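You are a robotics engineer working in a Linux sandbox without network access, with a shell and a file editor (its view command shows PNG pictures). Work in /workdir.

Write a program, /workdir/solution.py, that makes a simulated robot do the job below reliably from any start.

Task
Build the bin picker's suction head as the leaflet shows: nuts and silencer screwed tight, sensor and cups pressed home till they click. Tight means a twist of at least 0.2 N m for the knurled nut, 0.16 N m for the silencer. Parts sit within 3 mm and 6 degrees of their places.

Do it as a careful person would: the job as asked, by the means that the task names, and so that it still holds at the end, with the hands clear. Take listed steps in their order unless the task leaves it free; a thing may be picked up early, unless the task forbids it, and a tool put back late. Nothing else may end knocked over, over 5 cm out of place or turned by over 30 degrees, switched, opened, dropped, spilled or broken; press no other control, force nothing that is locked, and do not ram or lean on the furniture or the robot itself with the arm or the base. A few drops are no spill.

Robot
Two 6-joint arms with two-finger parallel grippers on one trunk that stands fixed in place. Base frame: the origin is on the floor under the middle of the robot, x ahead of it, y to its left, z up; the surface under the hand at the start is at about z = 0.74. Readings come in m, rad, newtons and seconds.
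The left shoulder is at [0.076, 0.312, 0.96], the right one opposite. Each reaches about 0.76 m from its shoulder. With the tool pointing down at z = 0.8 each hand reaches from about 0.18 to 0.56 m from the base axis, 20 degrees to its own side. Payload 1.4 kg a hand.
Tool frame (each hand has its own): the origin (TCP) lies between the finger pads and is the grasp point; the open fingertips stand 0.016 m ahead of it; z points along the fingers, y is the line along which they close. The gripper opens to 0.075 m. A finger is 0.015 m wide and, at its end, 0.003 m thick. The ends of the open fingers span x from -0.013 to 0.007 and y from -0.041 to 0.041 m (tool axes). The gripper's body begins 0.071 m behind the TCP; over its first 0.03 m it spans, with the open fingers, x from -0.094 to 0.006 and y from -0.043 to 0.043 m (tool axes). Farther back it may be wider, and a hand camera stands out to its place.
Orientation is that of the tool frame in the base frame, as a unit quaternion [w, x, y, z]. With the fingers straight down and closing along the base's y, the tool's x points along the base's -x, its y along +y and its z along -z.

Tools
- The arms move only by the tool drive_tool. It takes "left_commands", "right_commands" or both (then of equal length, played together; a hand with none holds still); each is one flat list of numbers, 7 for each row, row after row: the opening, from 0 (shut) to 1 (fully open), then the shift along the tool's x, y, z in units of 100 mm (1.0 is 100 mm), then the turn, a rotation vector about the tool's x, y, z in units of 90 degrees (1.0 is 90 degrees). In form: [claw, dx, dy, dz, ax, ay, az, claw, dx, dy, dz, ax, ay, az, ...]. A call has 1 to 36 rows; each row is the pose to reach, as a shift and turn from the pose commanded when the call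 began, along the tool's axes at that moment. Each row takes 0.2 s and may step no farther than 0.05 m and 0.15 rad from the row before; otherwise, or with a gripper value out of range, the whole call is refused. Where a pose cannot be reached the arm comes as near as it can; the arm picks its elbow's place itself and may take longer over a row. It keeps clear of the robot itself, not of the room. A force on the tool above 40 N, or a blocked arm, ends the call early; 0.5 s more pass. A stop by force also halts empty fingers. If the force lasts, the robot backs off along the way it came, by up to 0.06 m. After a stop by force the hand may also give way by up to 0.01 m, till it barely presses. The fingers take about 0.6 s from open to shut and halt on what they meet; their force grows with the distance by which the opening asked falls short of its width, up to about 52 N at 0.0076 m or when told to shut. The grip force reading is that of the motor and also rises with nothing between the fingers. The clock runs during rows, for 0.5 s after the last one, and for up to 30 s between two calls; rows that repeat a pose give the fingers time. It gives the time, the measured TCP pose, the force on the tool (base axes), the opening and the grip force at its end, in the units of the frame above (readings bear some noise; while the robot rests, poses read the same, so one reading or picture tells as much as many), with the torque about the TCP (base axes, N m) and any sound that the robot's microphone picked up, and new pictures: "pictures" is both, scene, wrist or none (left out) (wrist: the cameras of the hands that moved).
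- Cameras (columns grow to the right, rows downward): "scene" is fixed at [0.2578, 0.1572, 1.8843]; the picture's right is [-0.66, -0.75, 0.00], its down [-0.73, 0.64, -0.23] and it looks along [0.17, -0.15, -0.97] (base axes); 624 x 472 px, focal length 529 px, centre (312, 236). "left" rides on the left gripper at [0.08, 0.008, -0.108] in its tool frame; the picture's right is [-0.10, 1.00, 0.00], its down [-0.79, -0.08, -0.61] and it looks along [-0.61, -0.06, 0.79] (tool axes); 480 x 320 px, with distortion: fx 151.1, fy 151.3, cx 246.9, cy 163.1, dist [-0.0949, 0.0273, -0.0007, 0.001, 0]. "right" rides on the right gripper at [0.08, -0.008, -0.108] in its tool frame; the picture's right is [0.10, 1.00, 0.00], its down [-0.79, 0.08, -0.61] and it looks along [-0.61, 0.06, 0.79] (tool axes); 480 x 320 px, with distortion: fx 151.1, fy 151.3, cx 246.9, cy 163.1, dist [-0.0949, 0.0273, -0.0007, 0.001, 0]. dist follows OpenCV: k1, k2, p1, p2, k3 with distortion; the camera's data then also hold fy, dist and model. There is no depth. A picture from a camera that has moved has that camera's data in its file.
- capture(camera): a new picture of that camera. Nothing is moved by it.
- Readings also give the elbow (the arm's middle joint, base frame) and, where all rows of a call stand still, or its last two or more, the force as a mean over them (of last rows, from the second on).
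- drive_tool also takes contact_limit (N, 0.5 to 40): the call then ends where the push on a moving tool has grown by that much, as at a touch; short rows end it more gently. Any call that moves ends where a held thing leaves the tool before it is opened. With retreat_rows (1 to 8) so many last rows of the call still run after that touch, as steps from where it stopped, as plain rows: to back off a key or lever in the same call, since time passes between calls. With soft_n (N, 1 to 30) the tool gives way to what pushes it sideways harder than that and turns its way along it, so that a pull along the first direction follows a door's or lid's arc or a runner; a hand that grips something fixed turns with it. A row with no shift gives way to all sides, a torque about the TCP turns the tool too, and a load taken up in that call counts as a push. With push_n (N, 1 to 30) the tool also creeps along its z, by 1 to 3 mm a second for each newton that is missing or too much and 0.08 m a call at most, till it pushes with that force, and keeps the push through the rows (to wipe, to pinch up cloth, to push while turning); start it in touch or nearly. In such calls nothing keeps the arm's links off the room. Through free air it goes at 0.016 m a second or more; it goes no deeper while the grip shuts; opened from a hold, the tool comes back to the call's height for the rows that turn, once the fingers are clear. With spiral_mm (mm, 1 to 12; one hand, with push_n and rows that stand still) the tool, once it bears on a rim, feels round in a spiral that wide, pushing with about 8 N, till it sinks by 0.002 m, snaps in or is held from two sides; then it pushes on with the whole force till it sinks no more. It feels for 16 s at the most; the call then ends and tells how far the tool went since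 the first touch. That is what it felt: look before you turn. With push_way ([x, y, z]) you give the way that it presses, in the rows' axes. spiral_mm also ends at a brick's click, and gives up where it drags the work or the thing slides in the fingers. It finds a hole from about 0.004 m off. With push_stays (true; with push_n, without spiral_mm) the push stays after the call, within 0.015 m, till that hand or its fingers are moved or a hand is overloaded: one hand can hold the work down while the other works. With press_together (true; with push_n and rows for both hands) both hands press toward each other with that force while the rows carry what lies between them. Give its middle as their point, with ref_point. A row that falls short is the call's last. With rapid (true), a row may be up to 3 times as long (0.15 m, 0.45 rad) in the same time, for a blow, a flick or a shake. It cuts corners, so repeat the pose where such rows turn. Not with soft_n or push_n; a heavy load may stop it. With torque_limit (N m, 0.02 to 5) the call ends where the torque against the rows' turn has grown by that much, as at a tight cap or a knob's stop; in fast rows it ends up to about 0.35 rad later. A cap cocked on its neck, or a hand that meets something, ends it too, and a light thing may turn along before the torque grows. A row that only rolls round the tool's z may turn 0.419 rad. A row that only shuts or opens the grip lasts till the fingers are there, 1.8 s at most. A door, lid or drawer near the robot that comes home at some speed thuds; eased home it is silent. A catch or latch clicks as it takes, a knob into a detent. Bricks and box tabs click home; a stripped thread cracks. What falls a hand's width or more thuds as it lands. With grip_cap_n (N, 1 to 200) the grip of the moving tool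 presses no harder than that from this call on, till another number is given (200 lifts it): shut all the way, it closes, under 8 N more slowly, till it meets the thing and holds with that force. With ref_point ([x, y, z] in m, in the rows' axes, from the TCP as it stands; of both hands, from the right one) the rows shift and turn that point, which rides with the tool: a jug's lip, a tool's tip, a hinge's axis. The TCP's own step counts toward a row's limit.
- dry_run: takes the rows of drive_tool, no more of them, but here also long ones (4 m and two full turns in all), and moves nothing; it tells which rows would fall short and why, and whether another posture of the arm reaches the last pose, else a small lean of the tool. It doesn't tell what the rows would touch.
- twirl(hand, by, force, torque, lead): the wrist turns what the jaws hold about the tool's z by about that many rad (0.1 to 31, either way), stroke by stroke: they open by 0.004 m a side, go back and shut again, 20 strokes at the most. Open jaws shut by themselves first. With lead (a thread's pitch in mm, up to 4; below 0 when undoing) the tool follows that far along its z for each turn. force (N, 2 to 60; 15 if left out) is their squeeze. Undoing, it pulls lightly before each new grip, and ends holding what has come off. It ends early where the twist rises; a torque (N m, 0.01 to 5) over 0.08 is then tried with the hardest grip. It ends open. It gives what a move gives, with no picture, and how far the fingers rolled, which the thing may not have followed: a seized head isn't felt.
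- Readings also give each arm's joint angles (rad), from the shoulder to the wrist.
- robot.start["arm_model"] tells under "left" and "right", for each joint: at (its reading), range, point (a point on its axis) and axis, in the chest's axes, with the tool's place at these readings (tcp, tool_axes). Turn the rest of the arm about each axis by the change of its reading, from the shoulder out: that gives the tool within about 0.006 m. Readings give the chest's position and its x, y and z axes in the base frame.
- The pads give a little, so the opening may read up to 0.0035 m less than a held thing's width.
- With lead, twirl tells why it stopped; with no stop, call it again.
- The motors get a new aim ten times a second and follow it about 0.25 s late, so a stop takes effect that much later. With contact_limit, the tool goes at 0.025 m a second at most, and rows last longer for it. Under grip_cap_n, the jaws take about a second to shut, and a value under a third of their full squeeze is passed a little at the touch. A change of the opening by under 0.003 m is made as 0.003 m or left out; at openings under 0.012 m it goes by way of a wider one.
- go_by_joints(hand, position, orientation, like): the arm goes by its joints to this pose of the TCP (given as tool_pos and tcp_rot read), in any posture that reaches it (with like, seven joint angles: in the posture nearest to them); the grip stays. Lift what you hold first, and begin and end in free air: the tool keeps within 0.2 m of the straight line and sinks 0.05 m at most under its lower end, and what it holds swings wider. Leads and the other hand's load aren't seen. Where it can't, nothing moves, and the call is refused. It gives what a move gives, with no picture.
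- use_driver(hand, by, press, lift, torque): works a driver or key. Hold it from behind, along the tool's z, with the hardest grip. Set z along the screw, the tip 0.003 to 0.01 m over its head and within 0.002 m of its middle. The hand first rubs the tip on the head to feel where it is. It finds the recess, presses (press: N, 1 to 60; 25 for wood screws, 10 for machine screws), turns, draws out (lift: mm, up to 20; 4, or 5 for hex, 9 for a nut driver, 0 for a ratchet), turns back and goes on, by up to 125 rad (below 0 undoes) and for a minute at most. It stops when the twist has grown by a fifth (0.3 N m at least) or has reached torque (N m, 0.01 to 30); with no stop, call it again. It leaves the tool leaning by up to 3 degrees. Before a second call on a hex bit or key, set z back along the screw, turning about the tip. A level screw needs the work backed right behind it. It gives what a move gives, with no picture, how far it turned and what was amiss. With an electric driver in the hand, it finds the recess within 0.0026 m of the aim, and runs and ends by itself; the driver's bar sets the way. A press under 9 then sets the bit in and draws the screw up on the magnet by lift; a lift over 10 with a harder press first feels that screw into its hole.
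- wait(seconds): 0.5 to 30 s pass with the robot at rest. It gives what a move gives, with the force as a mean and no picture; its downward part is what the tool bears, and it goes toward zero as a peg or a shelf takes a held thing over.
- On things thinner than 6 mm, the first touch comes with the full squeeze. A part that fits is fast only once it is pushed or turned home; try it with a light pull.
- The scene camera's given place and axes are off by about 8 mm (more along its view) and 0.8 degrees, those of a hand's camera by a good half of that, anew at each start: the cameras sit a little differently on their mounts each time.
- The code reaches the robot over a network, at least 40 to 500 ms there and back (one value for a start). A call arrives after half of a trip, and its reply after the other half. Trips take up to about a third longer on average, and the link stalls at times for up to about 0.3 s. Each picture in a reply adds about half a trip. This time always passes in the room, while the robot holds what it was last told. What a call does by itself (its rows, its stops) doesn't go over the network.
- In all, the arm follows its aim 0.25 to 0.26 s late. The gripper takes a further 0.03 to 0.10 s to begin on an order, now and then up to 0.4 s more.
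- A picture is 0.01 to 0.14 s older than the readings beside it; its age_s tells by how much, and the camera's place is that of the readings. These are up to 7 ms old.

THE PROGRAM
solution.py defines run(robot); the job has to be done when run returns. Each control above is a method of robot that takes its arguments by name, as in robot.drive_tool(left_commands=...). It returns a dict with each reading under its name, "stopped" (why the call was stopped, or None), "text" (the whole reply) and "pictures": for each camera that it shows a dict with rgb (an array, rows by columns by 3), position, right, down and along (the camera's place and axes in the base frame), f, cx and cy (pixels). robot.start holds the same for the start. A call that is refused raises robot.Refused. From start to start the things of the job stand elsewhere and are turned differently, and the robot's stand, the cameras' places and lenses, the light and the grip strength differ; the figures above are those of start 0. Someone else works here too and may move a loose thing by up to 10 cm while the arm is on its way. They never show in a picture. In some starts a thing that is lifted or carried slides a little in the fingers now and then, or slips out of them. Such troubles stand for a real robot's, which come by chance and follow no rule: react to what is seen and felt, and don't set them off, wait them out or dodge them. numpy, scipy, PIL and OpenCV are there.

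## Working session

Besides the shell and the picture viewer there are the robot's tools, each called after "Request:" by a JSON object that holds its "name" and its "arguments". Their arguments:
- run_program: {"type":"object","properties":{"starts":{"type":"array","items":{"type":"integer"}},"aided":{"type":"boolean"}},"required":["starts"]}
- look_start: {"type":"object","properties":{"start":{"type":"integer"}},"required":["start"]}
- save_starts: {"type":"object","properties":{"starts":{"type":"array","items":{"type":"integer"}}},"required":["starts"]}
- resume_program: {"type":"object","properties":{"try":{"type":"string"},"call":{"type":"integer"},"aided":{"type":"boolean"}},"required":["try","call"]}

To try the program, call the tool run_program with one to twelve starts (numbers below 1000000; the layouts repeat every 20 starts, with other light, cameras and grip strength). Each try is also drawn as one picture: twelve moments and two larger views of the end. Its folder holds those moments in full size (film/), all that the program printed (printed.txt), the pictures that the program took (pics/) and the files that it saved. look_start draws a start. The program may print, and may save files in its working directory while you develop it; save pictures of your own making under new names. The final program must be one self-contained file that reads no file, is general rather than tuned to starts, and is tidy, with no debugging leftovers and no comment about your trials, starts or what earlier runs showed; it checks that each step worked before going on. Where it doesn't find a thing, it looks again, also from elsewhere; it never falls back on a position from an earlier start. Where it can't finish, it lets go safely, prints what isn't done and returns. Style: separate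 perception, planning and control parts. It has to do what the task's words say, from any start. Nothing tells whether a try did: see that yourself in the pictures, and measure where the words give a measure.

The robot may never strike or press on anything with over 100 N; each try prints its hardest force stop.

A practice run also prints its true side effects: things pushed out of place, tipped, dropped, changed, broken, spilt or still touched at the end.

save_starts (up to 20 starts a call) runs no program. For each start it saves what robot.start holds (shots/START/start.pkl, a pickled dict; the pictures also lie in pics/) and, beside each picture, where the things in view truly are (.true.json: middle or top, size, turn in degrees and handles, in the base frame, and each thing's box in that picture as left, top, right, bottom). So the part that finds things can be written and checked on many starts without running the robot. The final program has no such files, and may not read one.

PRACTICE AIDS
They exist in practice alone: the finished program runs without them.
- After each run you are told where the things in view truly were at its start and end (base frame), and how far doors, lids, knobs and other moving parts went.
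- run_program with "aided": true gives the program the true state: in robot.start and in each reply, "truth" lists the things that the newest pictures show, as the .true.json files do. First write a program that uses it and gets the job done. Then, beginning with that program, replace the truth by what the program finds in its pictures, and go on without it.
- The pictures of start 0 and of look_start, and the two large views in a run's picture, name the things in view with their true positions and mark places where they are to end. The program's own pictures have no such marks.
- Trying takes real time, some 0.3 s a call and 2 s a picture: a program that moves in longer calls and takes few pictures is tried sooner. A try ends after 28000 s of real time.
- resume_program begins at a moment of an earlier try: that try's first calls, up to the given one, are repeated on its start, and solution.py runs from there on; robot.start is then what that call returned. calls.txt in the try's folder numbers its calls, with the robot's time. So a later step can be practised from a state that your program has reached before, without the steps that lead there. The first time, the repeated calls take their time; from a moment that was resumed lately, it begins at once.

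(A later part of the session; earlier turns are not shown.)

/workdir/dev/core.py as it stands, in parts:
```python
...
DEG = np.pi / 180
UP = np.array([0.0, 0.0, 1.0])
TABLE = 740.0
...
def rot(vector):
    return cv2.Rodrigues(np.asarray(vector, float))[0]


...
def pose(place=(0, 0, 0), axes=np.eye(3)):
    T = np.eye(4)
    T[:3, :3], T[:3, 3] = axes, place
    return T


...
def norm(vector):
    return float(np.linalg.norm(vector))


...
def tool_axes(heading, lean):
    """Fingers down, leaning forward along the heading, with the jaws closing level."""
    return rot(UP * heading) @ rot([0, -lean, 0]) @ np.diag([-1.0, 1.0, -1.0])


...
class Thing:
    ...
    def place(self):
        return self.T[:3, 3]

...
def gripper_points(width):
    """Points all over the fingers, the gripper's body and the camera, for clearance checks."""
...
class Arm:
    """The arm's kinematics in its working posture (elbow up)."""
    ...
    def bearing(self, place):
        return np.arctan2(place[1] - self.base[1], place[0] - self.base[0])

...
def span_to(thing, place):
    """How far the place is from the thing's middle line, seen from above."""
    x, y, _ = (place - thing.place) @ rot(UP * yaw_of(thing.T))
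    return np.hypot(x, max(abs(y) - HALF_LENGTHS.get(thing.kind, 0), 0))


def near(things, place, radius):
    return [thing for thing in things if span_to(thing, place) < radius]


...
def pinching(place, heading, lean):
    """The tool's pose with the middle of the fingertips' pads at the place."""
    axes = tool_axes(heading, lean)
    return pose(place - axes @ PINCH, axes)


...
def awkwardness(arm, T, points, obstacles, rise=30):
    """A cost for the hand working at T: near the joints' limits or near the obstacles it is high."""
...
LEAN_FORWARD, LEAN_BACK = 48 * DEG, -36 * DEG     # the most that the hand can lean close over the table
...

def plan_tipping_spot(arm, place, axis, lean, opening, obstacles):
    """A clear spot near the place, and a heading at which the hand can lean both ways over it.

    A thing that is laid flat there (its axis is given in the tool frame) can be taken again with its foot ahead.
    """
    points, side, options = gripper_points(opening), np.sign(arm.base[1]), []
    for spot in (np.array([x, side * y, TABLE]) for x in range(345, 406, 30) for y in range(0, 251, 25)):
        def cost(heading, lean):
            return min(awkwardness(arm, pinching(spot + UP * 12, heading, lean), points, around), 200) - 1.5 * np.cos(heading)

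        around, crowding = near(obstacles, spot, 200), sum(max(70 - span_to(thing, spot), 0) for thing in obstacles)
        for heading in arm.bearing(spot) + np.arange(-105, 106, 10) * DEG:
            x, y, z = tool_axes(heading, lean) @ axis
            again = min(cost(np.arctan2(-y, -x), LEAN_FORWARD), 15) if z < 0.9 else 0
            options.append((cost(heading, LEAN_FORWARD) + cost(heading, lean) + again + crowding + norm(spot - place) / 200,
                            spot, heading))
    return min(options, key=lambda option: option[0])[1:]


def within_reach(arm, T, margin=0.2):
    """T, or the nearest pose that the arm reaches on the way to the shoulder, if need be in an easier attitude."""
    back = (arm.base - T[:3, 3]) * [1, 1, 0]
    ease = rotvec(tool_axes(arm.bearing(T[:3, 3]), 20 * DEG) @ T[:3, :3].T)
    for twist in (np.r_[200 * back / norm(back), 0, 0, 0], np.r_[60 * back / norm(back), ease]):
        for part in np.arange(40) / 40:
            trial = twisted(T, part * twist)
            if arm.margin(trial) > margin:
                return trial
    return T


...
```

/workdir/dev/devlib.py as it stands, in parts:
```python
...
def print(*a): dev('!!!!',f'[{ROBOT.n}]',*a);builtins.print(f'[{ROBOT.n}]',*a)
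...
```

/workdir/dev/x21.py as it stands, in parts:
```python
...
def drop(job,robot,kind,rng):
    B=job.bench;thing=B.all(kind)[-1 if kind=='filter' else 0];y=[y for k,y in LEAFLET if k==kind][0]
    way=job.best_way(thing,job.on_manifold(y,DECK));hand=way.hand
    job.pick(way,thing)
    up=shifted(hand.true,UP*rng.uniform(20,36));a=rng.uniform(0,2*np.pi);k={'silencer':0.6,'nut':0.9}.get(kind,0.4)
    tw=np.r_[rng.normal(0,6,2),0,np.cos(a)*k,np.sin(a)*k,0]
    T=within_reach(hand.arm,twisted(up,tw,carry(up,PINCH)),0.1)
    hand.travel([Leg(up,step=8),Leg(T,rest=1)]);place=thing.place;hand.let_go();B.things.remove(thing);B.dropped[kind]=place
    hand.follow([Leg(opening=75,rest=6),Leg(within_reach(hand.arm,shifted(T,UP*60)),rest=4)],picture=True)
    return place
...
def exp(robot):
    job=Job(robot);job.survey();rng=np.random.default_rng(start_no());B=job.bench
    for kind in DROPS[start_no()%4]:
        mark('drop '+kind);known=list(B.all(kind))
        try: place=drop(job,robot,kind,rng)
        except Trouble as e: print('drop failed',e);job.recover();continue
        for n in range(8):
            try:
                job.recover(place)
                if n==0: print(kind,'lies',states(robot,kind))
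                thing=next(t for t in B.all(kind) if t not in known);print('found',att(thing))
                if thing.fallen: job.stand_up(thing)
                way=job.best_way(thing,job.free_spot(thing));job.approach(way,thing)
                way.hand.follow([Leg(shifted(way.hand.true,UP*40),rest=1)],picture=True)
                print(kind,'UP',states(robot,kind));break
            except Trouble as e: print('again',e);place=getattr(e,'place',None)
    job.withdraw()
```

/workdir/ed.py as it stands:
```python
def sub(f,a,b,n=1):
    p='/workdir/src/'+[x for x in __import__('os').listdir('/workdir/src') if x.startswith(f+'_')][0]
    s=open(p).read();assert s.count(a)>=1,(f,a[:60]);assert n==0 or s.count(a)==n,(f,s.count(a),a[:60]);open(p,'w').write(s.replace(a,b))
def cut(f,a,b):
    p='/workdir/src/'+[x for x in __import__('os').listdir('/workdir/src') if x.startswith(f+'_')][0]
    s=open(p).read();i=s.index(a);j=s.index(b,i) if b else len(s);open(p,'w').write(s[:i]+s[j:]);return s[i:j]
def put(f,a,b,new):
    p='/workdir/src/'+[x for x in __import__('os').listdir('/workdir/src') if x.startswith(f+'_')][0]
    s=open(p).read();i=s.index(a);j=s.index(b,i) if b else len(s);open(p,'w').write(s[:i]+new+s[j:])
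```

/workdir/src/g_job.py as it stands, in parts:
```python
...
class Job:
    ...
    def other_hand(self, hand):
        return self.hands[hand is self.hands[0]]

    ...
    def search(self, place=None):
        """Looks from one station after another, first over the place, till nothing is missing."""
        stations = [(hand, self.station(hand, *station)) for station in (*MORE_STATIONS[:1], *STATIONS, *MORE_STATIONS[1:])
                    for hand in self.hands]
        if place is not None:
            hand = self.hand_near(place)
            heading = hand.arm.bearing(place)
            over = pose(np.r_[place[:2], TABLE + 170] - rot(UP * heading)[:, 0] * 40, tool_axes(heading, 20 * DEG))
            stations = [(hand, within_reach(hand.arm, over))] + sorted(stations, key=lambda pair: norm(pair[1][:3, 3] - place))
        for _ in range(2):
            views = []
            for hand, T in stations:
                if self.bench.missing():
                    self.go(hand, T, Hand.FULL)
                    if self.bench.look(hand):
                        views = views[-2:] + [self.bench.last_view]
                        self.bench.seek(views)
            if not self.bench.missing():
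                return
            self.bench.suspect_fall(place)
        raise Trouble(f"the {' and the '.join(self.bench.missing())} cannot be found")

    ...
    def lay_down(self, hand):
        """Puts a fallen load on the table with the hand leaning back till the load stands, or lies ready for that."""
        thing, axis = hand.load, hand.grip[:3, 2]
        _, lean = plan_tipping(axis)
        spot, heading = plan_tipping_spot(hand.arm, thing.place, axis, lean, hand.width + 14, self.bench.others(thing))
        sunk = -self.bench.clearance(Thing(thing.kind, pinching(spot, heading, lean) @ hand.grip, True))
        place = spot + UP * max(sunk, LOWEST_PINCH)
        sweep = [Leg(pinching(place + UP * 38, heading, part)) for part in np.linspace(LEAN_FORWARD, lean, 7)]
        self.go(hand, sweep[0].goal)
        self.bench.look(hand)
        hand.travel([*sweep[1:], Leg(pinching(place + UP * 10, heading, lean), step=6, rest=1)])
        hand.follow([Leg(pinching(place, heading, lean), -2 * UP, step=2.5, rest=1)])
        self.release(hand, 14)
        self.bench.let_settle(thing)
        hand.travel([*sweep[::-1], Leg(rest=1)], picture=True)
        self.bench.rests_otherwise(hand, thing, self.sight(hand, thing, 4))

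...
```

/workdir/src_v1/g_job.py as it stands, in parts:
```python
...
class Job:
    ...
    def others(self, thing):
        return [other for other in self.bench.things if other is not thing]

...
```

```bash
cd /workdir && grep -E "^----|^####|attitude|!!!!" runs/043_start120/dev.txt | head -40; echo; grep -E "^----|^####|attitude|!!!!" runs/043_start122/dev.txt | head -30;  grep -E "^----|^####|attitude|!!!!" runs/043_start121/dev.txt | head -30
```

```text
######## drop sensor call 7 t=19 cpu=21 real=61
---- pick sensor [474.0 -348.4 744.0] r c=0.9 ln=27 h=-7>[20]
######## recover (array([467.5, -336.8, 781.6]),) call 12 t=53 cpu=22 real=102
      attitude 0.40 sensor mid=[647.3 374.4 749.5] tilt=88 yaw=-87
      attitude 0.34 sensor mid=[476.1 385.7 754.0] tilt=90 yaw=-27
      attitude 0.23 sensor mid=[484.1 517.1 754.0] tilt=104 yaw=55
      attitude 0.20 sensor mid=[474.8 544.1 749.1] tilt=90 yaw=-82
      attitude 0.17 sensor mid=[589.3 274.8 762.1] tilt=0 yaw=0
      attitude 0.40 sensor mid=[507.8 511.8 754.2] tilt=91 yaw=-102
      attitude 0.52 sensor mid=[469.7 441.6 754.3] tilt=89 yaw=70
      attitude 0.30 sensor mid=[518.6 340.9 754.2] tilt=91 yaw=156
      attitude 0.37 sensor mid=[515.7 524.6 749.0] tilt=90 yaw=-144
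      attitude 0.31 sensor mid=[647.0 307.2 762.2] tilt=180 yaw=50
      attitude 0.00 sensor mid=[476.2 284.1 767.2] tilt=0 yaw=0
      attitude 0.68 sensor mid=[492.1 -350.6 759.2] tilt=104 yaw=0
!!!! [18] sensor lies [([499.0, -353.0, 758.0], 118)]
!!!! [18] found sensor mid=[492.1 -350.6 759.2] tilt=104 yaw=0
######## stand up sensor mid=[492.1 -350.6 759.2] tilt=104 yaw=0 call 18 t=82 cpu=40 real=152
---- pick sensor [470.7 -350.7 764.6] r c=14.9 ln=12 h=0>
      attitude 0.38 sensor mid=[497.5 -352.6 758.4] tilt=118 yaw=0
---- lay down axis=[-9.0 0.0 4.4] lean=27
      attitude 0.62 sensor mid=[413.5 -204.4 749.0] tilt=90 yaw=-18
---- pick sensor [386.7 -195.6 748.9] r c=13.7 ln=12 h=-18>
      attitude 0.65 sensor mid=[410.0 -203.5 749.4] tilt=89 yaw=-20
---- lay down axis=[-9.8 -0.0 2.1] lean=12
      attitude 0.58 sensor mid=[401.9 -177.9 749.4] tilt=89 yaw=-14
---- pick sensor [380.7 -172.7 748.9] r c=13.6 ln=12 h=-14>
      attitude 0.75 sensor mid=[402.7 -179.1 749.5] tilt=88 yaw=-15
---- lay down axis=[-9.8 0.0 2.1] lean=12
      attitude 0.66 sensor mid=[398.9 -150.3 749.5] tilt=88 yaw=-2
---- pick sensor [382.4 -149.4 748.9] r c=13.6 ln=12 h=-1>
      attitude 0.62 sensor mid=[401.9 -150.2 749.2] tilt=89 yaw=1
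---- lay down axis=[-9.8 0.0 2.0] lean=12
      attitude 0.68 sensor mid=[399.2 -152.5 749.2] tilt=89 yaw=-3
!!!! [51] again the sensor does not stand up
######## recover (None,) call 51 t=185 cpu=55 real=323
!!!! [51] found sensor mid=[399.7 -152.5 748.9] tilt=90 yaw=-3
######## stand up sensor mid=[399.7 -152.5 748.9] tilt=90 yaw=-3 call 51 t=185 cpu=55 real=323
---- pick sensor [377.5 -151.3 748.9] r c=13.6 ln=12 h=-3>
      attitude 0.67 sensor mid=[400.5 -152.2 749.1] tilt=89 yaw=-0

######## drop filter call 7 t=21 cpu=21 real=65
---- pick filter [478.3 -308.6 744.0] r c=2.8 ln=48 h=-1>[39]
######## recover (array([467.7, -297.6, 779.9]),) call 12 t=57 cpu=22 real=110
      attitude 0.78 filter mid=[360.1 -349.9 748.9] tilt=90 yaw=31
      attitude 0.00 filter mid=[542.4 37.3 758.0] tilt=0 yaw=0
      attitude 0.11 filter mid=[647.7 17.4 753.0] tilt=180 yaw=130
      attitude 0.11 filter mid=[646.6 295.1 753.0] tilt=180 yaw=126
      attitude 0.43 filter mid=[665.4 -234.0 748.9] tilt=90 yaw=159
      attitude 0.49 filter mid=[687.0 370.1 748.9] tilt=90 yaw=51
      attitude 0.17 filter mid=[661.7 319.7 748.8] tilt=90 yaw=116
      attitude 0.34 filter mid=[674.2 342.5 753.1] tilt=180 yaw=-62
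!!!! [13] filter lies [([357.0, -347.0, 749.0], 90)]
!!!! [13] found filter mid=[360.1 -349.9 748.9] tilt=90 yaw=31
######## stand up filter mid=[360.1 -349.9 748.9] tilt=90 yaw=31 call 13 t=60 cpu=25 real=117
---- pick filter [349.0 -356.6 748.8] r c=14.0 ln=12 h=31>
      attitude 0.76 filter mid=[359.5 -349.1 748.8] tilt=90 yaw=30
---- lay down axis=[-9.8 -0.0 2.0] lean=12
      attitude 0.77 filter mid=[403.6 -200.2 748.9] tilt=90 yaw=-20
---- pick filter [391.8 -195.9 748.8] r c=13.7 ln=12 h=-20>
      attitude 0.78 filter mid=[403.2 -199.6 748.8] tilt=90 yaw=-20
---- lay down axis=[-9.8 0.0 2.1] lean=12
      attitude 0.78 filter mid=[402.7 -175.0 748.8] tilt=90 yaw=-4
---- pick filter [390.3 -174.2 748.8] r c=13.6 ln=12 h=-4>
      attitude 0.79 filter mid=[402.6 -175.1 748.8] tilt=90 yaw=-6
---- lay down axis=[-9.8 0.0 2.1] lean=12
      attitude 0.82 filter mid=[403.1 -151.6 748.8] tilt=90 yaw=-1
---- pick filter [390.7 -151.4 748.8] r c=13.6 ln=12 h=-1>
      attitude 0.76 filter mid=[403.1 -151.7 748.8] tilt=90 yaw=-1
---- lay down axis=[-9.8 -0.0 2.1] lean=12
      attitude 0.86 filter mid=[401.2 -151.3 749.1] tilt=91 yaw=178
######## drop nozzle call 7 t=22 cpu=21 real=70
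---- pick nozzle [476.3 -227.9 744.0] l c=3.2 ln=51 h=-52>[-11]
######## recover (array([456.4, -227.0, 777.9]),) call 16 t=68 cpu=24 real=132
      attitude 0.23 nozzle mid=[504.9 384.5 751.6] tilt=90 yaw=-23
      attitude 0.17 nozzle mid=[505.8 542.0 746.5] tilt=90 yaw=-4
      attitude 0.37 nozzle mid=[388.3 -153.7 746.6] tilt=89 yaw=29
      attitude 0.69 nozzle mid=[397.7 -148.4 746.7] tilt=89 yaw=-151
      attitude 0.03 nozzle mid=[601.8 -285.8 746.4] tilt=90 yaw=31
!!!! [18] nozzle lies [([396.0, -145.0, 747.0], 90)]
!!!! [18] found nozzle mid=[397.7 -148.4 746.7] tilt=89 yaw=-151
######## stand up nozzle mid=[397.7 -148.4 746.7] tilt=89 yaw=-151 call 18 t=77 cpu=26 real=145
---- pick nozzle [415.2 -138.7 746.4] r c=1.9 ln=48 h=29>
      attitude 0.69 nozzle mid=[397.3 -148.4 747.5] tilt=93 yaw=-151
---- lay down axis=[6.6 -0.0 -7.5] lean=-36
      attitude 0.71 nozzle mid=[348.0 -124.2 760.0] tilt=0 yaw=0
      attitude 0.77 nozzle mid=[348.3 -124.3 760.0] tilt=0 yaw=0
!!!! [31] nozzle UP [([348.0, -121.0, 760.0], 0)]
######## drop silencer call 31 t=129 cpu=33 real=219
---- pick silencer [373.7 -50.7 740.0] l c=0.4 ln=18 h=-48>[-11]
######## recover (array([396.8, -47.0, 775.7]),) call 36 t=145 cpu=34 real=242
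!!!! [38] silencer lies [([409.0, -41.0, 758.0], 0)]
!!!! [38] found silencer mid=[411.6 -44.7 757.8] tilt=0 yaw=0
      attitude 1.00 silencer mid=[411.5 -44.7 757.8] tilt=0 yaw=0
!!!! [42] silencer UP [([409.0, -41.0, 758.0], 0)]
######## end call 43 t=174 cpu=37 real=275
```

```bash
cd /workdir/dev && export OMP_NUM_THREADS=1 OPENBLAS_NUM_THREADS=1 && cat > u1.py <<'EOF'
from replay import *
st=pickle.load(open(glob.glob('/workdir/shots/*/start.pkl')[0],'rb'))
arm=Arm(st,'right');P=gripper_points(35)
sw=np.arange(-115,116,10)
print('swing',' '.join(f'{s:4d}' for s in sw))
for spot in [(345,-150),(405,-150),(345,0),(405,0),(345,-250),(470,-300)]:
    p=np.array([*spot,TABLE+12]);print(spot,f'bearing {arm.bearing(p)/DEG:.0f}')
    for lean in (48,30,12,-36):
        print(f'{lean:5d}',' '.join(f'{min(awkwardness(arm,pinching(p,arm.bearing(p)+s*DEG,lean*DEG),P,[]),99):4.0f}' for s in sw))
EOF
python3 u1.py; sed -n '/recover (array(\[467.5/,/stand up/p' ../runs/043_start120/dev.txt | cut -c1-150 | head -30
```

```text
swing -115 -105  -95  -85  -75  -65  -55  -45  -35  -25  -15   -5    5   15   25   35   45   55   65   75   85   95  105  115
(345, -150) bearing 28
   48   99   99   99    4    0    0    0    1    2    3    4    4    4    4    3    2    1    0    0    0    4   99   99   99
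   30   99   99    2    0    0    0    0    0    0    0    0    0    0    0    0    0    0    0    0    0    0    2   99   99
   12   99    2    0    0    0    0    0    0    0    0    0    0    0    0    0    0    0    0    0    0    0    0    2   99
  -36    0    0    0    0    0    0    2    4   99   99   99   99   99   99   99   99    4    2    0    0    0    0    0    0
(405, -150) bearing 24
   48   99   99   99    2    0    0    0    0    0    0    1    1    1    1    0    0    0    0    0    0    2   99   99   99
   30   99   99    2    0    0    0    0    0    0    0    0    0    0    0    0    0    0    0    0    0    0    2   99   99
   12   99    2    0    0    0    0    0    0    0    0    0    0    0    0    0    0    0    0    0    0    0    0    2   99
  -36    0    0    0    0    1    3   99   99   99   99   99   99   99   99   99   99   99   99    3    1    0    0    0    0
(345, 0) bearing 46
   48   99   99   99    2    0    0    0    0    0    0    0    0    0    0    0    0    0    0    0    0    2   99   99   99
   30   99   99    2    0    0    0    0    0    0    0    0    0    0    0    0    0    0    0    0    0    0    2   99   99
   12   99    2    0    0    0    0    0    0    0    0    0    0    0    0    0    0    0    0    0    0    0    0    2   99
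  -36    0    0    0    0    2   99   99   99   99   99   99   99   99   99   99   99   99   99   99    2    0    0    0    0
(405, 0) bearing 41
   48   99   99   99    1    0    0    0    0    0    0    0    0    0    0    0    0    0    0    0    0    1   99   99   99
   30   99   99    2    0    0    0    0    0    0    0    0    0    0    0    0    0    0    0    0    0    0    2   99   99
   12   99    2    0    0    0    0    0    0    0    0    0    0    0    0    0    0    0    0    0    0    0    0    2   99
  -36    1    0    0    2   99   99   99   99   99   99   99   99   99   99   99   99   99   99   99   99    2    0    0    1
(345, -250) bearing 10
   48   99   99   99    5    1    0    1    2    4   99   99   99   99   99   99    4    2    1    0    1    5   99   99   99
   30   99   99    3    0    0    0    0    0    0    1    1    1    1    1    1    0    0    0    0    0    0    3   99   99
   12   99    2    0    0    0    0    0    0    0    0    0    0    0    0    0    0    0    0    0    0    0    0    2   99
  -36    0    0    0    0    0    0    1    1    3    4    5   99   99    5    4    3    1    1    0    0    0    0    0    0
(470, -300) bearing 0
   48   99   99   99    2    0    0    0    0    0    0    0    0    0    0    0    0    0    0    0    0    2   99   99   99
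   30   99   99    2    0    0    0    0    0    0    0    0    0    0    0    0    0    0    0    0    0    0    2   99   99
   12   99    2    0    0    0    0    0    0    0    0    0    0    0    0    0    0    0    0    0    0    0    0    2   99
  -36    0    0    0    0    2   99   99   99   99   99   99   99   99   99   99   99   99   99   99    2    0    0    0    0
######## recover (array([467.5, -336.8, 781.6]),) call 12 t=53 cpu=22 real=102
[13] r move q=0.96 sur=[0.0 1.0 0.1]  w=75.0 F=[0.9 -0.5 -0.4] Mz=0.06 off=[1.0 1.1 0.7] [-0.2 -0.4 0.2]
[14] r move q=0.93 sur=[-0.6 -1.7 0.2]  w=75.0 F=[-4.2 -0.6 0.1] Mz=0.06 off=[-1.2 -2.7 1.5] [0.2 -0.3 -0.2]
      attitude 0.40 sensor mid=[647.3 374.4 749.5] tilt=88 yaw=-87
[15] r move q=0.82 sur=[-1.1 0.6 -1.4]  w=75.0 F=[0.4 0.0 -0.2] Mz=-0.02 off=[0.0 -0.1 -1.8] [0.1 -0.1 0.1]
[16] r move q=0.91 sur=[-0.1 1.2 -0.8]  w=75.0 F=[-1.1 0.0 0.1] Mz=-0.02 off=[-0.3 2.0 0.5] [-0.3 0.2 0.1]
      attitude 0.34 sensor mid=[476.1 385.7 754.0] tilt=90 yaw=-27
      attitude 0.23 sensor mid=[484.1 517.1 754.0] tilt=104 yaw=55
      attitude 0.20 sensor mid=[474.8 544.1 749.1] tilt=90 yaw=-82
      attitude 0.17 sensor mid=[589.3 274.8 762.1] tilt=0 yaw=0
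[17] r move q=0.94 sur=[1.5 -0.2 0.6]  w=75.0 F=[1.9 0.6 -0.1] Mz=0.01 off=[2.8 0.2 0.5] [0.1 -0.3 0.0]
      attitude 0.40 sensor mid=[507.8 511.8 754.2] tilt=91 yaw=-102
      attitude 0.52 sensor mid=[469.7 441.6 754.3] tilt=89 yaw=70
      attitude 0.30 sensor mid=[518.6 340.9 754.2] tilt=91 yaw=156
[18] r move q=0.88 sur=[0.7 -1.3 0.3]  w=75.0 F=[-5.2 -1.8 -2.4] Mz=0.03 off=[-0.4 -1.6 -0.4] [-0.1 0.0 0.0]
      attitude 0.37 sensor mid=[515.7 524.6 749.0] tilt=90 yaw=-144
      attitude 0.31 sensor mid=[647.0 307.2 762.2] tilt=180 yaw=50
      attitude 0.00 sensor mid=[476.2 284.1 767.2] tilt=0 yaw=0
      attitude 0.68 sensor mid=[492.1 -350.6 759.2] tilt=104 yaw=0
!!!! [18] sensor lies [([499.0, -353.0, 758.0], 118)]
!!!! [18] found sensor mid=[492.1 -350.6 759.2] tilt=104 yaw=0
######## stand up sensor mid=[492.1 -350.6 759.2] tilt=104 yaw=0 call 18 t=82 cpu=40 real=152
```

```bash
cd /workdir && cat > /tmp/e5.py <<'EOF'
import sys; sys.path.insert(0,'/workdir')
from ed import *
put('e','def plan_tipping_spot','def within_reach','''def plan_tipping_spot(arm, other_arm, place, axis, lean, opening, obstacles):
    """A clear spot near the place, and a heading at which the hand can lean both ways over it.

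    A thing that is laid flat there (its axis is given in the tool frame) can be taken again with its foot ahead.
    """
    def cost(arm, heading, lean):
        return min(awkwardness(arm, pinching(spot + UP * 12, heading, lean), points, around), 200) - 1.5 * np.cos(heading)

    points, side, options = gripper_points(opening), np.sign(arm.base[1]), []
    for spot in (np.array([x, side * y, TABLE]) for x in range(345, 406, 30) for y in range(0, 251, 25)):
        around, crowding = near(obstacles, spot, 200), sum(max(70 - span_to(thing, spot), 0) for thing in obstacles)
        for heading in arm.bearing(spot) + np.arange(-85, 86, 10) * DEG:
            x, y, z = tool_axes(heading, lean) @ axis
            again = min(20, *(cost(taker, np.arctan2(-y, -x), LEAN_FORWARD) for taker in (arm, other_arm))) if z < 0.9 else 0
            options.append((cost(arm, heading, LEAN_FORWARD) + cost(arm, heading, lean) + again + crowding + norm(spot - place) / 200,
                            spot, heading))
    return min(options, key=lambda option: option[0])[1:]


''')
sub('g',"        spot, heading = plan_tipping_spot(hand.arm, thing.place, axis, lean, hand.width + 14, self.bench.others(thing))\n",
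"""        spot, heading = plan_tipping_spot(hand.arm, self.other_hand(hand).arm, thing.place, axis, lean, hand.width + 14,
                                          self.bench.others(thing))
""")
put('g',"            heading = hand.arm.bearing(place)\n","        for _ in range(2):\n            views","""            stations.sort(key=lambda pair: norm(pair[1][:3, 3] - place))
            for rank, swing in ((0, 0), (2, 50), (3, -50)):
                heading = hand.arm.bearing(place) + swing * DEG
                over = pose(np.r_[place[:2], TABLE + 170] - rot(UP * heading)[:, 0] * 40, tool_axes(heading, 20 * DEG))
                stations.insert(rank, (hand, within_reach(hand.arm, over)))
""")
s=open('dev/x21.py').read()
s=s.replace("for n in range(8):","for n in range(3):").replace("k={'silencer':0.6,'nut':0.9}.get(kind,0.4)","k={'silencer':0.9,'nut':0.9,'small cup':0.8,'large cup':0.8}.get(kind,0.4)").replace("rng.uniform(20,36)","rng.uniform(20,30)")
open('dev/x21.py','w').write(s)
EOF
python3 /tmp/e5.py && sed -n '/def search/,/def lose/p' src/g_job.py && python3 build.py devlib x21
```

```text
    def search(self, place=None):
        """Looks from one station after another, first over the place, till nothing is missing."""
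        stations = [(hand, self.station(hand, *station)) for station in (*MORE_STATIONS[:1], *STATIONS, *MORE_STATIONS[1:])
                    for hand in self.hands]
        if place is not None:
            hand = self.hand_near(place)
            stations.sort(key=lambda pair: norm(pair[1][:3, 3] - place))
            for rank, swing in ((0, 0), (2, 50), (3, -50)):
                heading = hand.arm.bearing(place) + swing * DEG
                over = pose(np.r_[place[:2], TABLE + 170] - rot(UP * heading)[:, 0] * 40, tool_axes(heading, 20 * DEG))
                stations.insert(rank, (hand, within_reach(hand.arm, over)))
        for _ in range(2):
            views = []
            for hand, T in stations:
                if self.bench.missing():
                    self.go(hand, T, Hand.FULL)
                    if self.bench.look(hand):
                        views = views[-2:] + [self.bench.last_view]
                        self.bench.seek(views)
            if not self.bench.missing():
                return
            self.bench.suspect_fall(place)
        raise Trouble(f"the {' and the '.join(self.bench.missing())} cannot be found")

    def lose(self, thing, why):
1885 lines ['devlib', 'x21']
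```

Request:
{"name": "run_program", "arguments": {"starts": [120,122,124,125,126,127], "aided": true}}

```text
start 120: the program ran to its end; ended at 368 s after 88 calls; force stops 0; side effects: none; picture: runs/044_start120/film.png
truly, at the start (base frame, m): filter cartridge middle [0.476, -0.18, 0.757], turned -90.0 degrees; filter cartridge middle [0.476, -0.264, 0.757], turned -90.0 degrees; filter cartridge middle [0.476, -0.306, 0.757], turned -90.0 degrees; filter cartridge middle [0.476, -0.39, 0.757], turned -90.0 degrees; ejector nozzle middle [0.476, -0.222, 0.764], turned -90.0 degrees; gasket middle [0.581, -0.305, 0.756], turned -90.0 degrees; cup plate middle [0.581, 0.405, 0.769], turned -90.0 degrees; knurled nut middle [0.474, 0.149, 0.748], turned -90.0 degrees; knurled nut middle [0.425, 0.202, 0.748], turned -63.0 degrees; silencer middle [0.431, -0.02, 0.758], turned -59.0 degrees; proximity sensor middle [0.476, -0.348, 0.766], turned -90.0 degrees; large suction cup middle [0.476, 0.478, 0.763], turned -90.0 degrees; small suction cup middle [0.476, 0.416, 0.763], turned -90.0 degrees; small suction cup middle [0.476, 0.292, 0.763], turned -90.0 degrees; large suction cup middle [0.476, 0.354, 0.763], turned -90.0 degrees
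truly, at the end (base frame, m): filter cartridge middle [0.476, -0.18, 0.757], turned -90.0 degrees; filter cartridge middle [0.476, -0.264, 0.757], turned -90.0 degrees; filter cartridge middle [0.476, -0.306, 0.757], turned -90.0 degrees; filter cartridge middle [0.476, -0.391, 0.757], turned -72.0 degrees; ejector nozzle middle [0.476, -0.222, 0.764], turned -90.0 degrees; gasket middle [0.581, -0.305, 0.756], turned -90.0 degrees; cup plate middle [0.581, 0.405, 0.769], turned -90.0 degrees; knurled nut middle [0.474, 0.149, 0.748], turned -90.0 degrees; knurled nut middle [0.341, -0.163, 0.748], turned 9.0 degrees; silencer middle [0.431, -0.02, 0.758], turned -59.0 degrees; proximity sensor middle [0.347, 0.15, 0.762], turned -118.0 degrees; small suction cup middle [0.476, 0.416, 0.763], turned -90.0 degrees; small suction cup middle [0.476, 0.292, 0.763], turned -90.0 degrees; large suction cup middle [0.476, 0.354, 0.763], turned -90.0 degrees
[32] sensor lies [([528.0, -328.0, 749.0], 90)]
[32] found sensor mid=[531.8 -326.1 749.0] tilt=90 yaw=-64
[33] again the sensor rests otherwise than it seemed
[33] found sensor mid=[527.0 -328.6 749.2] tilt=91 yaw=-43
[55] sensor UP [([347.0, 150.0, 762.0], 0)]
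[62] nut lies [([474.0, 149.0, 748.0], 0), ([535.0, 240.0, 754.0], 90)]
[62] found nut mid=[540.2 239.9 753.8] tilt=91 yaw=-50
[82] again the nut is not where it was
[84] found nut mid=[341.0 -162.0 747.6] tilt=0 yaw=0
[87] nut UP [([474.0, 149.0, 748.0], 0), ([341.0, -163.0, 748.0], 0)]

start 122: the program ran to its end; ended at 375 s after 103 calls; force stops 0; side effects: none; picture: runs/044_start122/film.png
truly, at the start (base frame, m): filter cartridge middle [0.476, -0.18, 0.757], turned -90.0 degrees; filter cartridge middle [0.476, -0.264, 0.757], turned -90.0 degrees; filter cartridge middle [0.476, -0.306, 0.757], turned -90.0 degrees; filter cartridge middle [0.476, -0.39, 0.757], turned -90.0 degrees; ejector nozzle middle [0.476, -0.222, 0.764], turned -90.0 degrees; gasket middle [0.581, -0.305, 0.756], turned -90.0 degrees; cup plate middle [0.581, 0.405, 0.769], turned -90.0 degrees; knurled nut middle [0.438, 0.041, 0.748], turned -125.0 degrees; knurled nut middle [0.501, 0.127, 0.748], turned -125.0 degrees; silencer middle [0.492, -0.056, 0.758], turned -105.0 degrees; proximity sensor middle [0.476, -0.348, 0.766], turned -90.0 degrees; large suction cup middle [0.476, 0.478, 0.763], turned -90.0 degrees; small suction cup middle [0.476, 0.416, 0.763], turned -90.0 degrees; small suction cup middle [0.476, 0.292, 0.763], turned -90.0 degrees; large suction cup middle [0.476, 0.354, 0.763], turned -90.0 degrees
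truly, at the end (base frame, m): filter cartridge middle [0.476, -0.18, 0.757], turned -90.0 degrees; filter cartridge middle [0.476, -0.264, 0.757], turned -90.0 degrees; filter cartridge middle [0.351, 0.048, 0.749], turned 123.0 degrees; filter cartridge middle [0.476, -0.39, 0.757], turned -90.0 degrees; ejector nozzle middle [0.476, -0.222, 0.764], turned -90.0 degrees; gasket middle [0.581, -0.305, 0.756], turned -90.0 degrees; cup plate middle [0.581, 0.405, 0.769], turned -90.0 degrees; knurled nut middle [0.438, 0.041, 0.748], turned -125.0 degrees; knurled nut middle [0.501, 0.127, 0.748], turned -125.0 degrees; silencer middle [0.492, -0.056, 0.758], turned -105.0 degrees; proximity sensor middle [0.476, -0.348, 0.766], turned -90.0 degrees; large suction cup middle [0.476, 0.478, 0.763], turned -90.0 degrees; small suction cup middle [0.476, 0.416, 0.763], turned -90.0 degrees; small suction cup middle [0.484, 0.19, 0.753], turned 172.0 degrees; large suction cup middle [0.476, 0.354, 0.763], turned -90.0 degrees
[13] filter lies [([385.0, -245.0, 749.0], 90)]
[13] found filter mid=[387.0 -247.9 749.1] tilt=89 yaw=26
[51] again the filter does not stand up
[51] found filter mid=[345.7 50.8 753.1] tilt=180 yaw=179
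[62] again the filter rests otherwise than it seemed
[62] found filter mid=[345.4 51.0 748.9] tilt=90 yaw=-148
[96] again the filter does not stand up
[102] small cup lies [([476.0, 416.0, 763.0], 0), ([484.0, 190.0, 753.0], 88)]
[102] found small cup mid=[485.9 188.8 739.9] tilt=91 yaw=76
[102] again the small cup is out of reach
[102] found small cup mid=[485.9 188.8 739.9] tilt=91 yaw=76
[102] again the small cup is out of reach
[102] found small cup mid=[485.9 188.8 739.9] tilt=91 yaw=76
[102] again the small cup is out of reach

start 124: the program ran to its end; ended at 706 s after 158 calls; force stops 0; side effects: none; picture: runs/044_start124/film.png
truly, at the start (base frame, m): filter cartridge middle [0.476, -0.18, 0.757], turned -90.0 degrees; filter cartridge middle [0.476, -0.264, 0.757], turned -90.0 degrees; filter cartridge middle [0.476, -0.306, 0.757], turned -90.0 degrees; filter cartridge middle [0.476, -0.391, 0.757], turned -93.0 degrees; ejector nozzle middle [0.476, -0.222, 0.764], turned -90.0 degrees; gasket middle [0.581, -0.305, 0.756], turned -90.0 degrees; cup plate middle [0.581, 0.405, 0.769], turned -90.0 degrees; knurled nut middle [0.457, 0.079, 0.748], turned -65.0 degrees; knurled nut middle [0.43, 0.186, 0.748], turned -112.0 degrees; silencer middle [0.503, -0.053, 0.758], turned -94.0 degrees; proximity sensor middle [0.476, -0.348, 0.766], turned -90.0 degrees; large suction cup middle [0.476, 0.478, 0.763], turned -90.0 degrees; small suction cup middle [0.476, 0.416, 0.763], turned -90.0 degrees; small suction cup middle [0.476, 0.292, 0.763], turned -90.0 degrees; large suction cup middle [0.476, 0.354, 0.763], turned -90.0 degrees
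truly, at the end (base frame, m): filter cartridge middle [0.476, -0.18, 0.757], turned -90.0 degrees; filter cartridge middle [0.476, -0.264, 0.757], turned -90.0 degrees; filter cartridge middle [0.476, -0.306, 0.757], turned -90.0 degrees; filter cartridge middle [0.476, -0.391, 0.757], turned -93.0 degrees; ejector nozzle middle [0.476, -0.222, 0.764], turned -90.0 degrees; gasket middle [0.581, -0.305, 0.756], turned -90.0 degrees; cup plate middle [0.581, 0.405, 0.769], turned -90.0 degrees; knurled nut middle [0.453, 0.088, 0.748], turned -85.0 degrees; knurled nut middle [0.43, 0.186, 0.748], turned -112.0 degrees; silencer middle [0.503, -0.053, 0.758], turned -94.0 degrees; proximity sensor middle [0.198, -0.482, 0.749], turned -154.0 degrees; large suction cup middle [0.476, 0.478, 0.763], turned -90.0 degrees; small suction cup middle [0.476, 0.416, 0.763], turned -90.0 degrees; small suction cup middle [0.476, 0.292, 0.763], turned -90.0 degrees; large suction cup middle [0.476, 0.354, 0.763], turned -90.0 degrees
[46] again the sensor cannot be found
[93] again the sensor cannot be found
[141] again the sensor cannot be found
[153] nut lies [([453.0, 88.0, 748.0], 0), ([430.0, 186.0, 748.0], 0)]
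[153] found nut mid=[454.7 91.1 747.6] tilt=0 yaw=0
[157] nut UP [([453.0, 88.0, 748.0], 0), ([430.0, 186.0, 748.0], 0)]

start 125: the program ran to its end; ended at 145 s after 34 calls; force stops 0; side effects: none; picture: runs/044_start125/film.png
truly, at the start (base frame, m): filter cartridge middle [0.476, -0.18, 0.757], turned -90.0 degrees; filter cartridge middle [0.476, -0.264, 0.757], turned -90.0 degrees; filter cartridge middle [0.476, -0.306, 0.757], turned -90.0 degrees; filter cartridge middle [0.476, -0.39, 0.757], turned -90.0 degrees; ejector nozzle middle [0.476, -0.222, 0.764], turned -90.0 degrees; gasket middle [0.581, -0.305, 0.756], turned -90.0 degrees; cup plate middle [0.581, 0.405, 0.769], turned -90.0 degrees; knurled nut middle [0.416, 0.11, 0.748], turned -90.0 degrees; knurled nut middle [0.608, 0.207, 0.748], turned -110.0 degrees; silencer middle [0.61, -0.136, 0.758], turned -76.0 degrees; proximity sensor middle [0.476, -0.348, 0.766], turned -90.0 degrees; large suction cup middle [0.476, 0.478, 0.763], turned -90.0 degrees; small suction cup middle [0.476, 0.416, 0.763], turned -90.0 degrees; small suction cup middle [0.476, 0.292, 0.763], turned -90.0 degrees; large suction cup middle [0.476, 0.354, 0.763], turned -90.0 degrees
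truly, at the end (base frame, m): filter cartridge middle [0.476, -0.179, 0.757], turned -118.0 degrees; filter cartridge middle [0.476, -0.264, 0.757], turned -90.0 degrees; filter cartridge middle [0.476, -0.306, 0.757], turned -90.0 degrees; filter cartridge middle [0.476, -0.39, 0.757], turned -90.0 degrees; ejector nozzle middle [0.351, 0.052, 0.76], turned 21.0 degrees; gasket middle [0.581, -0.305, 0.756], turned -90.0 degrees; cup plate middle [0.581, 0.405, 0.769], turned -90.0 degrees; knurled nut middle [0.416, 0.11, 0.748], turned -90.0 degrees; knurled nut middle [0.608, 0.207, 0.748], turned -110.0 degrees; silencer middle [0.61, -0.136, 0.758], turned -76.0 degrees; proximity sensor middle [0.476, -0.348, 0.766], turned -90.0 degrees; small suction cup middle [0.476, 0.416, 0.763], turned -90.0 degrees; small suction cup middle [0.476, 0.292, 0.763], turned -90.0 degrees; large suction cup middle [0.476, 0.354, 0.763], turned -90.0 degrees
[21] nozzle lies [([475.0, -209.0, 758.0], 90)]
[21] found nozzle mid=[477.4 -212.8 758.9] tilt=88 yaw=91
[33] nozzle UP [([351.0, 52.0, 760.0], 0)]
[33] drop failed the silencer is out of reach

start 126: the program ran to its end; ended at 174 s after 37 calls; force stops 0; side effects: none; picture: runs/044_start126/film.png
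truly, at the start (base frame, m): filter cartridge middle [0.476, -0.18, 0.757], turned -90.0 degrees; filter cartridge middle [0.475, -0.265, 0.757], turned -87.0 degrees; filter cartridge middle [0.476, -0.306, 0.757], turned -90.0 degrees; filter cartridge middle [0.476, -0.39, 0.757], turned -90.0 degrees; ejector nozzle middle [0.476, -0.222, 0.764], turned -90.0 degrees; gasket middle [0.581, -0.305, 0.756], turned -90.0 degrees; cup plate middle [0.581, 0.405, 0.769], turned -90.0 degrees; knurled nut middle [0.451, 0.041, 0.748], turned -56.0 degrees; knurled nut middle [0.5, 0.148, 0.748], turned -81.0 degrees; silencer middle [0.347, 0.009, 0.758], turned -109.0 degrees; proximity sensor middle [0.476, -0.348, 0.766], turned -90.0 degrees; large suction cup middle [0.476, 0.478, 0.763], turned -90.0 degrees; small suction cup middle [0.476, 0.416, 0.763], turned -90.0 degrees; small suction cup middle [0.476, 0.292, 0.763], turned -90.0 degrees; large suction cup middle [0.476, 0.354, 0.763], turned -90.0 degrees
truly, at the end (base frame, m): filter cartridge middle [0.476, -0.18, 0.757], turned -90.0 degrees; filter cartridge middle [0.476, -0.238, 0.765], turned -86.0 degrees; filter cartridge middle [0.476, -0.306, 0.757], turned -90.0 degrees; filter cartridge middle [0.476, -0.39, 0.757], turned -90.0 degrees; ejector nozzle middle [0.476, -0.222, 0.764], turned -90.0 degrees; gasket middle [0.581, -0.305, 0.756], turned -90.0 degrees; cup plate middle [0.581, 0.405, 0.769], turned -90.0 degrees; knurled nut middle [0.451, 0.041, 0.748], turned -56.0 degrees; knurled nut middle [0.5, 0.148, 0.748], turned -81.0 degrees; silencer middle [0.347, 0.009, 0.758], turned -109.0 degrees; proximity sensor middle [0.476, -0.348, 0.766], turned -90.0 degrees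; large suction cup middle [0.476, 0.478, 0.763], turned -90.0 degrees; small suction cup middle [0.476, 0.416, 0.763], turned -90.0 degrees; small suction cup middle [0.481, 0.318, 0.763], turned -99.0 degrees; large suction cup middle [0.476, 0.354, 0.763], turned -90.0 degrees
[18] filter lies []
[18] found filter mid=[477.8 -239.5 764.9] tilt=0 yaw=0
[21] filter UP []
[28] small cup lies [([476.0, 416.0, 763.0], 0), ([470.0, 317.0, 765.0], 27)]
[28] found small cup mid=[473.8 318.7 758.9] tilt=91 yaw=25
[31] again the jaws closed to 18 mm on the small cup
[32] found small cup mid=[473.8 318.7 758.9] tilt=91 yaw=25
[33] again the small cup rests otherwise than it seemed
[33] found small cup mid=[480.3 318.3 762.1] tilt=0 yaw=0
[36] small cup UP [([476.0, 416.0, 763.0], 0), ([481.0, 318.0, 763.0], 0)]

start 127: the program ran to its end; ended at 222 s after 59 calls; force stops 0; side effects: none; picture: runs/044_start127/film.png
truly, at the start (base frame, m): filter cartridge middle [0.476, -0.18, 0.757], turned -90.0 degrees; filter cartridge middle [0.476, -0.264, 0.757], turned -90.0 degrees; filter cartridge middle [0.476, -0.306, 0.757], turned -90.0 degrees; filter cartridge middle [0.476, -0.39, 0.757], turned -90.0 degrees; ejector nozzle middle [0.476, -0.222, 0.764], turned -90.0 degrees; gasket middle [0.581, -0.305, 0.756], turned -90.0 degrees; cup plate middle [0.581, 0.405, 0.769], turned -90.0 degrees; knurled nut middle [0.461, 0.092, 0.748], turned -106.0 degrees; knurled nut middle [0.526, 0.187, 0.748], turned -82.0 degrees; silencer middle [0.428, -0.113, 0.758], turned -94.0 degrees; proximity sensor middle [0.476, -0.348, 0.766], turned -90.0 degrees; large suction cup middle [0.476, 0.478, 0.763], turned -90.0 degrees; small suction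 cup middle [0.476, 0.416, 0.763], turned -90.0 degrees; small suction cup middle [0.476, 0.292, 0.763], turned -90.0 degrees; large suction cup middle [0.476, 0.354, 0.763], turned -90.0 degrees
truly, at the end (base frame, m): filter cartridge middle [0.476, -0.18, 0.757], turned -90.0 degrees; filter cartridge middle [0.476, -0.264, 0.757], turned -90.0 degrees; filter cartridge middle [0.476, -0.306, 0.757], turned -90.0 degrees; filter cartridge middle [0.476, -0.39, 0.757], turned -90.0 degrees; ejector nozzle middle [0.476, -0.222, 0.764], turned -90.0 degrees; gasket middle [0.581, -0.305, 0.756], turned -90.0 degrees; cup plate middle [0.581, 0.405, 0.769], turned -90.0 degrees; knurled nut middle [0.477, 0.075, 0.748], turned -106.0 degrees; knurled nut middle [0.526, 0.187, 0.748], turned -82.0 degrees; silencer middle [0.428, -0.113, 0.758], turned -94.0 degrees; proximity sensor middle [0.476, -0.348, 0.766], turned -90.0 degrees; large suction cup middle [0.476, 0.478, 0.763], turned -90.0 degrees; small suction cup middle [0.476, 0.416, 0.763], turned -90.0 degrees; small suction cup middle [0.476, 0.292, 0.763], turned -90.0 degrees; large suction cup middle [0.35, 0.003, 0.757], turned -27.0 degrees
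[14] large cup lies [([476.0, 478.0, 763.0], 0), ([476.0, 340.0, 763.0], 88)]
[14] found large cup mid=[487.3 334.7 763.6] tilt=88 yaw=-179
[48] large cup UP [([476.0, 478.0, 763.0], 0), ([350.0, 3.0, 757.0], 0)]
[54] nut lies [([477.0, 75.0, 748.0], 0), ([526.0, 187.0, 748.0], 0)]
[54] found nut mid=[478.2 72.2 747.6] tilt=0 yaw=0
[58] nut UP [([477.0, 75.0, 748.0], 0), ([526.0, 187.0, 748.0], 0)]
```

```bash
cd /workdir && grep -E "^----|^####|attitude|!!!!|lay_down" runs/044_start122/dev.txt | sed -n '9,75p' | cut -c1-210
```

```text
      attitude 0.14 filter mid=[654.7 311.6 753.0] tilt=0 yaw=0
      attitude 0.46 filter mid=[651.0 -110.6 748.8] tilt=90 yaw=-57
      attitude 0.46 filter mid=[681.9 364.1 749.0] tilt=91 yaw=48
!!!! [13] filter lies [([385.0, -245.0, 749.0], 90)]
!!!! [13] found filter mid=[387.0 -247.9 749.1] tilt=89 yaw=26
######## stand up filter mid=[387.0 -247.9 749.1] tilt=89 yaw=26 call 13 t=60 cpu=26 real=108
---- pick filter [375.3 -253.6 748.8] r c=14.1 ln=12 h=26>
      attitude 0.67 filter mid=[386.7 -247.6 748.9] tilt=90 yaw=25
---- lay down axis=[-9.8 0.0 1.8] lean=12
[18] r lay_down w=16.8 F=[-0.3 -0.1 0.3] Mz=0.04 off=[-2.2 0.3 -0.5] [0.0 0.2 -0.2]
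[19] r lay_down w=16.8 F=[-1.9 0.4 2.9] Mz=0.02 off=[-2.8 0.2 -0.4] [-0.0 0.7 -0.1]
[21] r lay_down q=0.98 sur=[0.7 -0.4 -0.5] filter:0.77 w=30.9 F=[0.1 0.2 1.2] Mz=-0.05 off=[0.9 -0.4 0.1] [0.0 0.1 -0.2] TRUE=[ 343 -246  749] 90/165 e-t=[-2.7 -1.5 0.2]
      attitude 0.77 filter mid=[342.4 -248.7 748.8] tilt=90 yaw=75
---- pick filter [338.9 -262.2 748.8] l c=4.5 ln=48 h=-105>
      attitude 0.71 filter mid=[341.3 -251.4 748.9] tilt=90 yaw=75
---- lay down axis=[6.6 -0.0 -7.5] lean=-36
[30] l lay_down w=16.8 F=[-1.0 0.3 0.7] Mz=0.04 off=[1.9 -0.6 0.4] [0.0 -0.4 0.2]
[31] l lay_down w=16.8 F=[4.1 -1.1 1.2] Mz=-0.02 off=[1.6 1.0 -4.7] [0.5 -0.7 -0.1]
[33] l lay_down q=0.91 sur=[-1.2 1.8 0.5] filter:0.66 w=30.9 F=[-1.0 2.8 1.2] Mz=-0.01 off=[-0.8 1.1 0.6] [0.1 0.4 -0.3] TRUE=[352  53 753] 180/-112 e-t=[-1.0 0.9 -0.2]
      attitude 0.78 filter mid=[350.8 51.1 753.1] tilt=179 yaw=-167
---- pick filter [351.0 51.2 766.1] l c=9.1 ln=48 h=-0>
      attitude 0.86 filter mid=[350.9 51.5 753.1] tilt=179 yaw=-172
---- lay down axis=[7.6 0.0 6.5] lean=-36
[38] l lay_down w=16.8 F=[-0.4 0.0 0.1] Mz=0.01 off=[0.6 0.1 -0.0] [0.0 -0.1 0.1]
[39] l lay_down w=16.8 F=[-1.9 -0.1 3.5] Mz=-0.03 off=[0.7 1.1 -0.8] [0.3 -0.5 -0.1]
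[41] l lay_down q=0.91 sur=[-0.3 -0.5 0.4] filter:0.70 w=30.9 F=[-0.1 1.5 0.4] Mz=-0.02 off=[-1.2 -1.0 0.2] [0.1 0.1 -0.1] TRUE=[349  56 749] 90/-56 e-t=[-1.3 1.4 -0.3]
      attitude 0.71 filter mid=[348.5 55.2 748.9] tilt=89 yaw=34
---- pick filter [359.6 62.4 748.8] l c=2.3 ln=48 h=33>
      attitude 0.75 filter mid=[349.6 55.7 748.9] tilt=90 yaw=-146
---- lay down axis=[6.7 -0.0 -7.4] lean=-36
[48] l lay_down w=16.8 F=[-1.2 0.2 1.5] Mz=-0.01 off=[1.0 -0.6 -0.6] [-0.1 0.1 -0.2]
[49] l lay_down w=16.8 F=[1.2 -0.1 2.0] Mz=-0.02 off=[-1.0 1.7 -2.9] [0.6 -0.3 0.0]
[51] l lay_down q=0.89 sur=[-1.3 -1.2 0.1] filter:0.64 w=30.6 F=[-0.6 2.3 1.2] Mz=0.02 off=[-2.3 -1.5 1.2] [0.2 0.1 -0.5] TRUE=[348  52 753] 0/-3 e-t=[-2.3 1.5 -0.3]
      attitude 0.83 filter mid=[345.7 50.8 753.1] tilt=180 yaw=179
!!!! [51] again the filter does not stand up
######## recover (None,) call 51 t=193 cpu=44 real=274
!!!! [51] found filter mid=[345.7 50.8 753.1] tilt=180 yaw=179
######## stand up filter mid=[345.7 50.8 753.1] tilt=180 yaw=179 call 51 t=193 cpu=44 real=274
---- pick filter [345.8 50.8 766.1] l c=9.3 ln=48 h=-0>
      attitude 0.84 filter mid=[346.1 51.6 753.2] tilt=178 yaw=-175
---- lay down axis=[7.5 0.0 6.6] lean=-36
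[58] l lay_down w=16.8 F=[6.1 -1.9 -1.6] Mz=0.00 off=[1.6 -0.7 -0.4] [-0.2 -0.4 0.0]
[59] l lay_down w=16.8 F=[-0.3 -0.6 3.1] Mz=-0.04 off=[0.9 0.6 -0.8] [0.5 -0.3 0.1]
[61] l lay_down q=0.91 sur=[0.0 -0.7 0.4] filter:0.73 w=30.9 F=[-0.9 2.8 0.6] Mz=-0.01 off=[-0.6 -0.3 0.4] [0.2 0.1 -0.1] TRUE=[346  52 749] 90/-56 e-t=[-0.5 1.7 -0.7]
      attitude 0.82 filter mid=[345.4 51.1 749.1] tilt=89 yaw=36
---- pick filter [334.8 43.5 748.8] l c=9.3 ln=48 h=-129>
      attitude 0.70 filter mid=[345.4 51.0 748.9] tilt=90 yaw=-148
!!!! [62] again the filter rests otherwise than it seemed
######## recover (None,) call 62 t=231 cpu=49 real=314
!!!! [62] found filter mid=[345.4 51.0 748.9] tilt=90 yaw=-148
######## stand up filter mid=[345.4 51.0 748.9] tilt=90 yaw=-148 call 62 t=231 cpu=49 real=314
---- pick filter [356.4 58.0 748.8] l c=2.1 ln=48 h=32>
      attitude 0.71 filter mid=[346.8 51.5 748.9] tilt=90 yaw=35
---- lay down axis=[6.7 -0.0 -7.5] lean=-36
[69] l lay_down w=16.8 F=[-8.2 2.5 3.3] Mz=0.04 off=[1.3 -0.8 -0.1] [0.0 -0.0 0.0]
[70] l lay_down w=16.8 F=[-0.5 -0.5 4.1] Mz=0.03 off=[-0.5 1.1 -0.5] [0.3 -0.3 -0.2]
[72] l lay_down q=0.90 sur=[-0.6 0.0 0.4] filter:0.65 w=30.9 F=[0.1 1.0 0.1] Mz=-0.04 off=[-1.5 -1.2 1.5] [0.1 0.3 -0.2] TRUE=[347  53 753] 180/-109 e-t=[-0.9 1.2 -0.4]
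      attitude 0.78 filter mid=[345.7 51.3 753.1] tilt=179 yaw=-134
---- pick filter [345.8 51.4 766.1] l c=9.2 ln=48 h=10>
      attitude 0.88 filter mid=[346.1 51.4 753.1] tilt=179 yaw=-132
---- lay down axis=[7.5 -0.0 6.6] lean=-36
[77] l lay_down w=17.1 F=[-0.1 -0.6 0.9] Mz=-0.04 off=[0.7 -0.8 -0.5] [-0.1 -0.3 0.0]
[78] l lay_down w=17.1 F=[-2.9 0.9 2.8] Mz=-0.03 off=[1.9 0.4 -1.0] [0.3 -0.5 -0.2]
[80] l lay_down q=0.89 sur=[-0.5 0.1 0.2] filter:0.70 w=31.2 F=[-0.9 2.3 1.1] Mz=0.01 off=[0.2 -1.0 0.1] [0.1 -0.0 -0.2] TRUE=[352  52 749] 90/-57 e-t=[-0.3 1.1 -0.5]
      attitude 0.73 filter mid=[351.8 50.4 749.1] tilt=91 yaw=-146
---- pick filter [363.6 58.1 748.8] l c=2.3 ln=48 h=34>
      attitude 0.75 filter mid=[353.2 51.0 748.9] tilt=89 yaw=33
```

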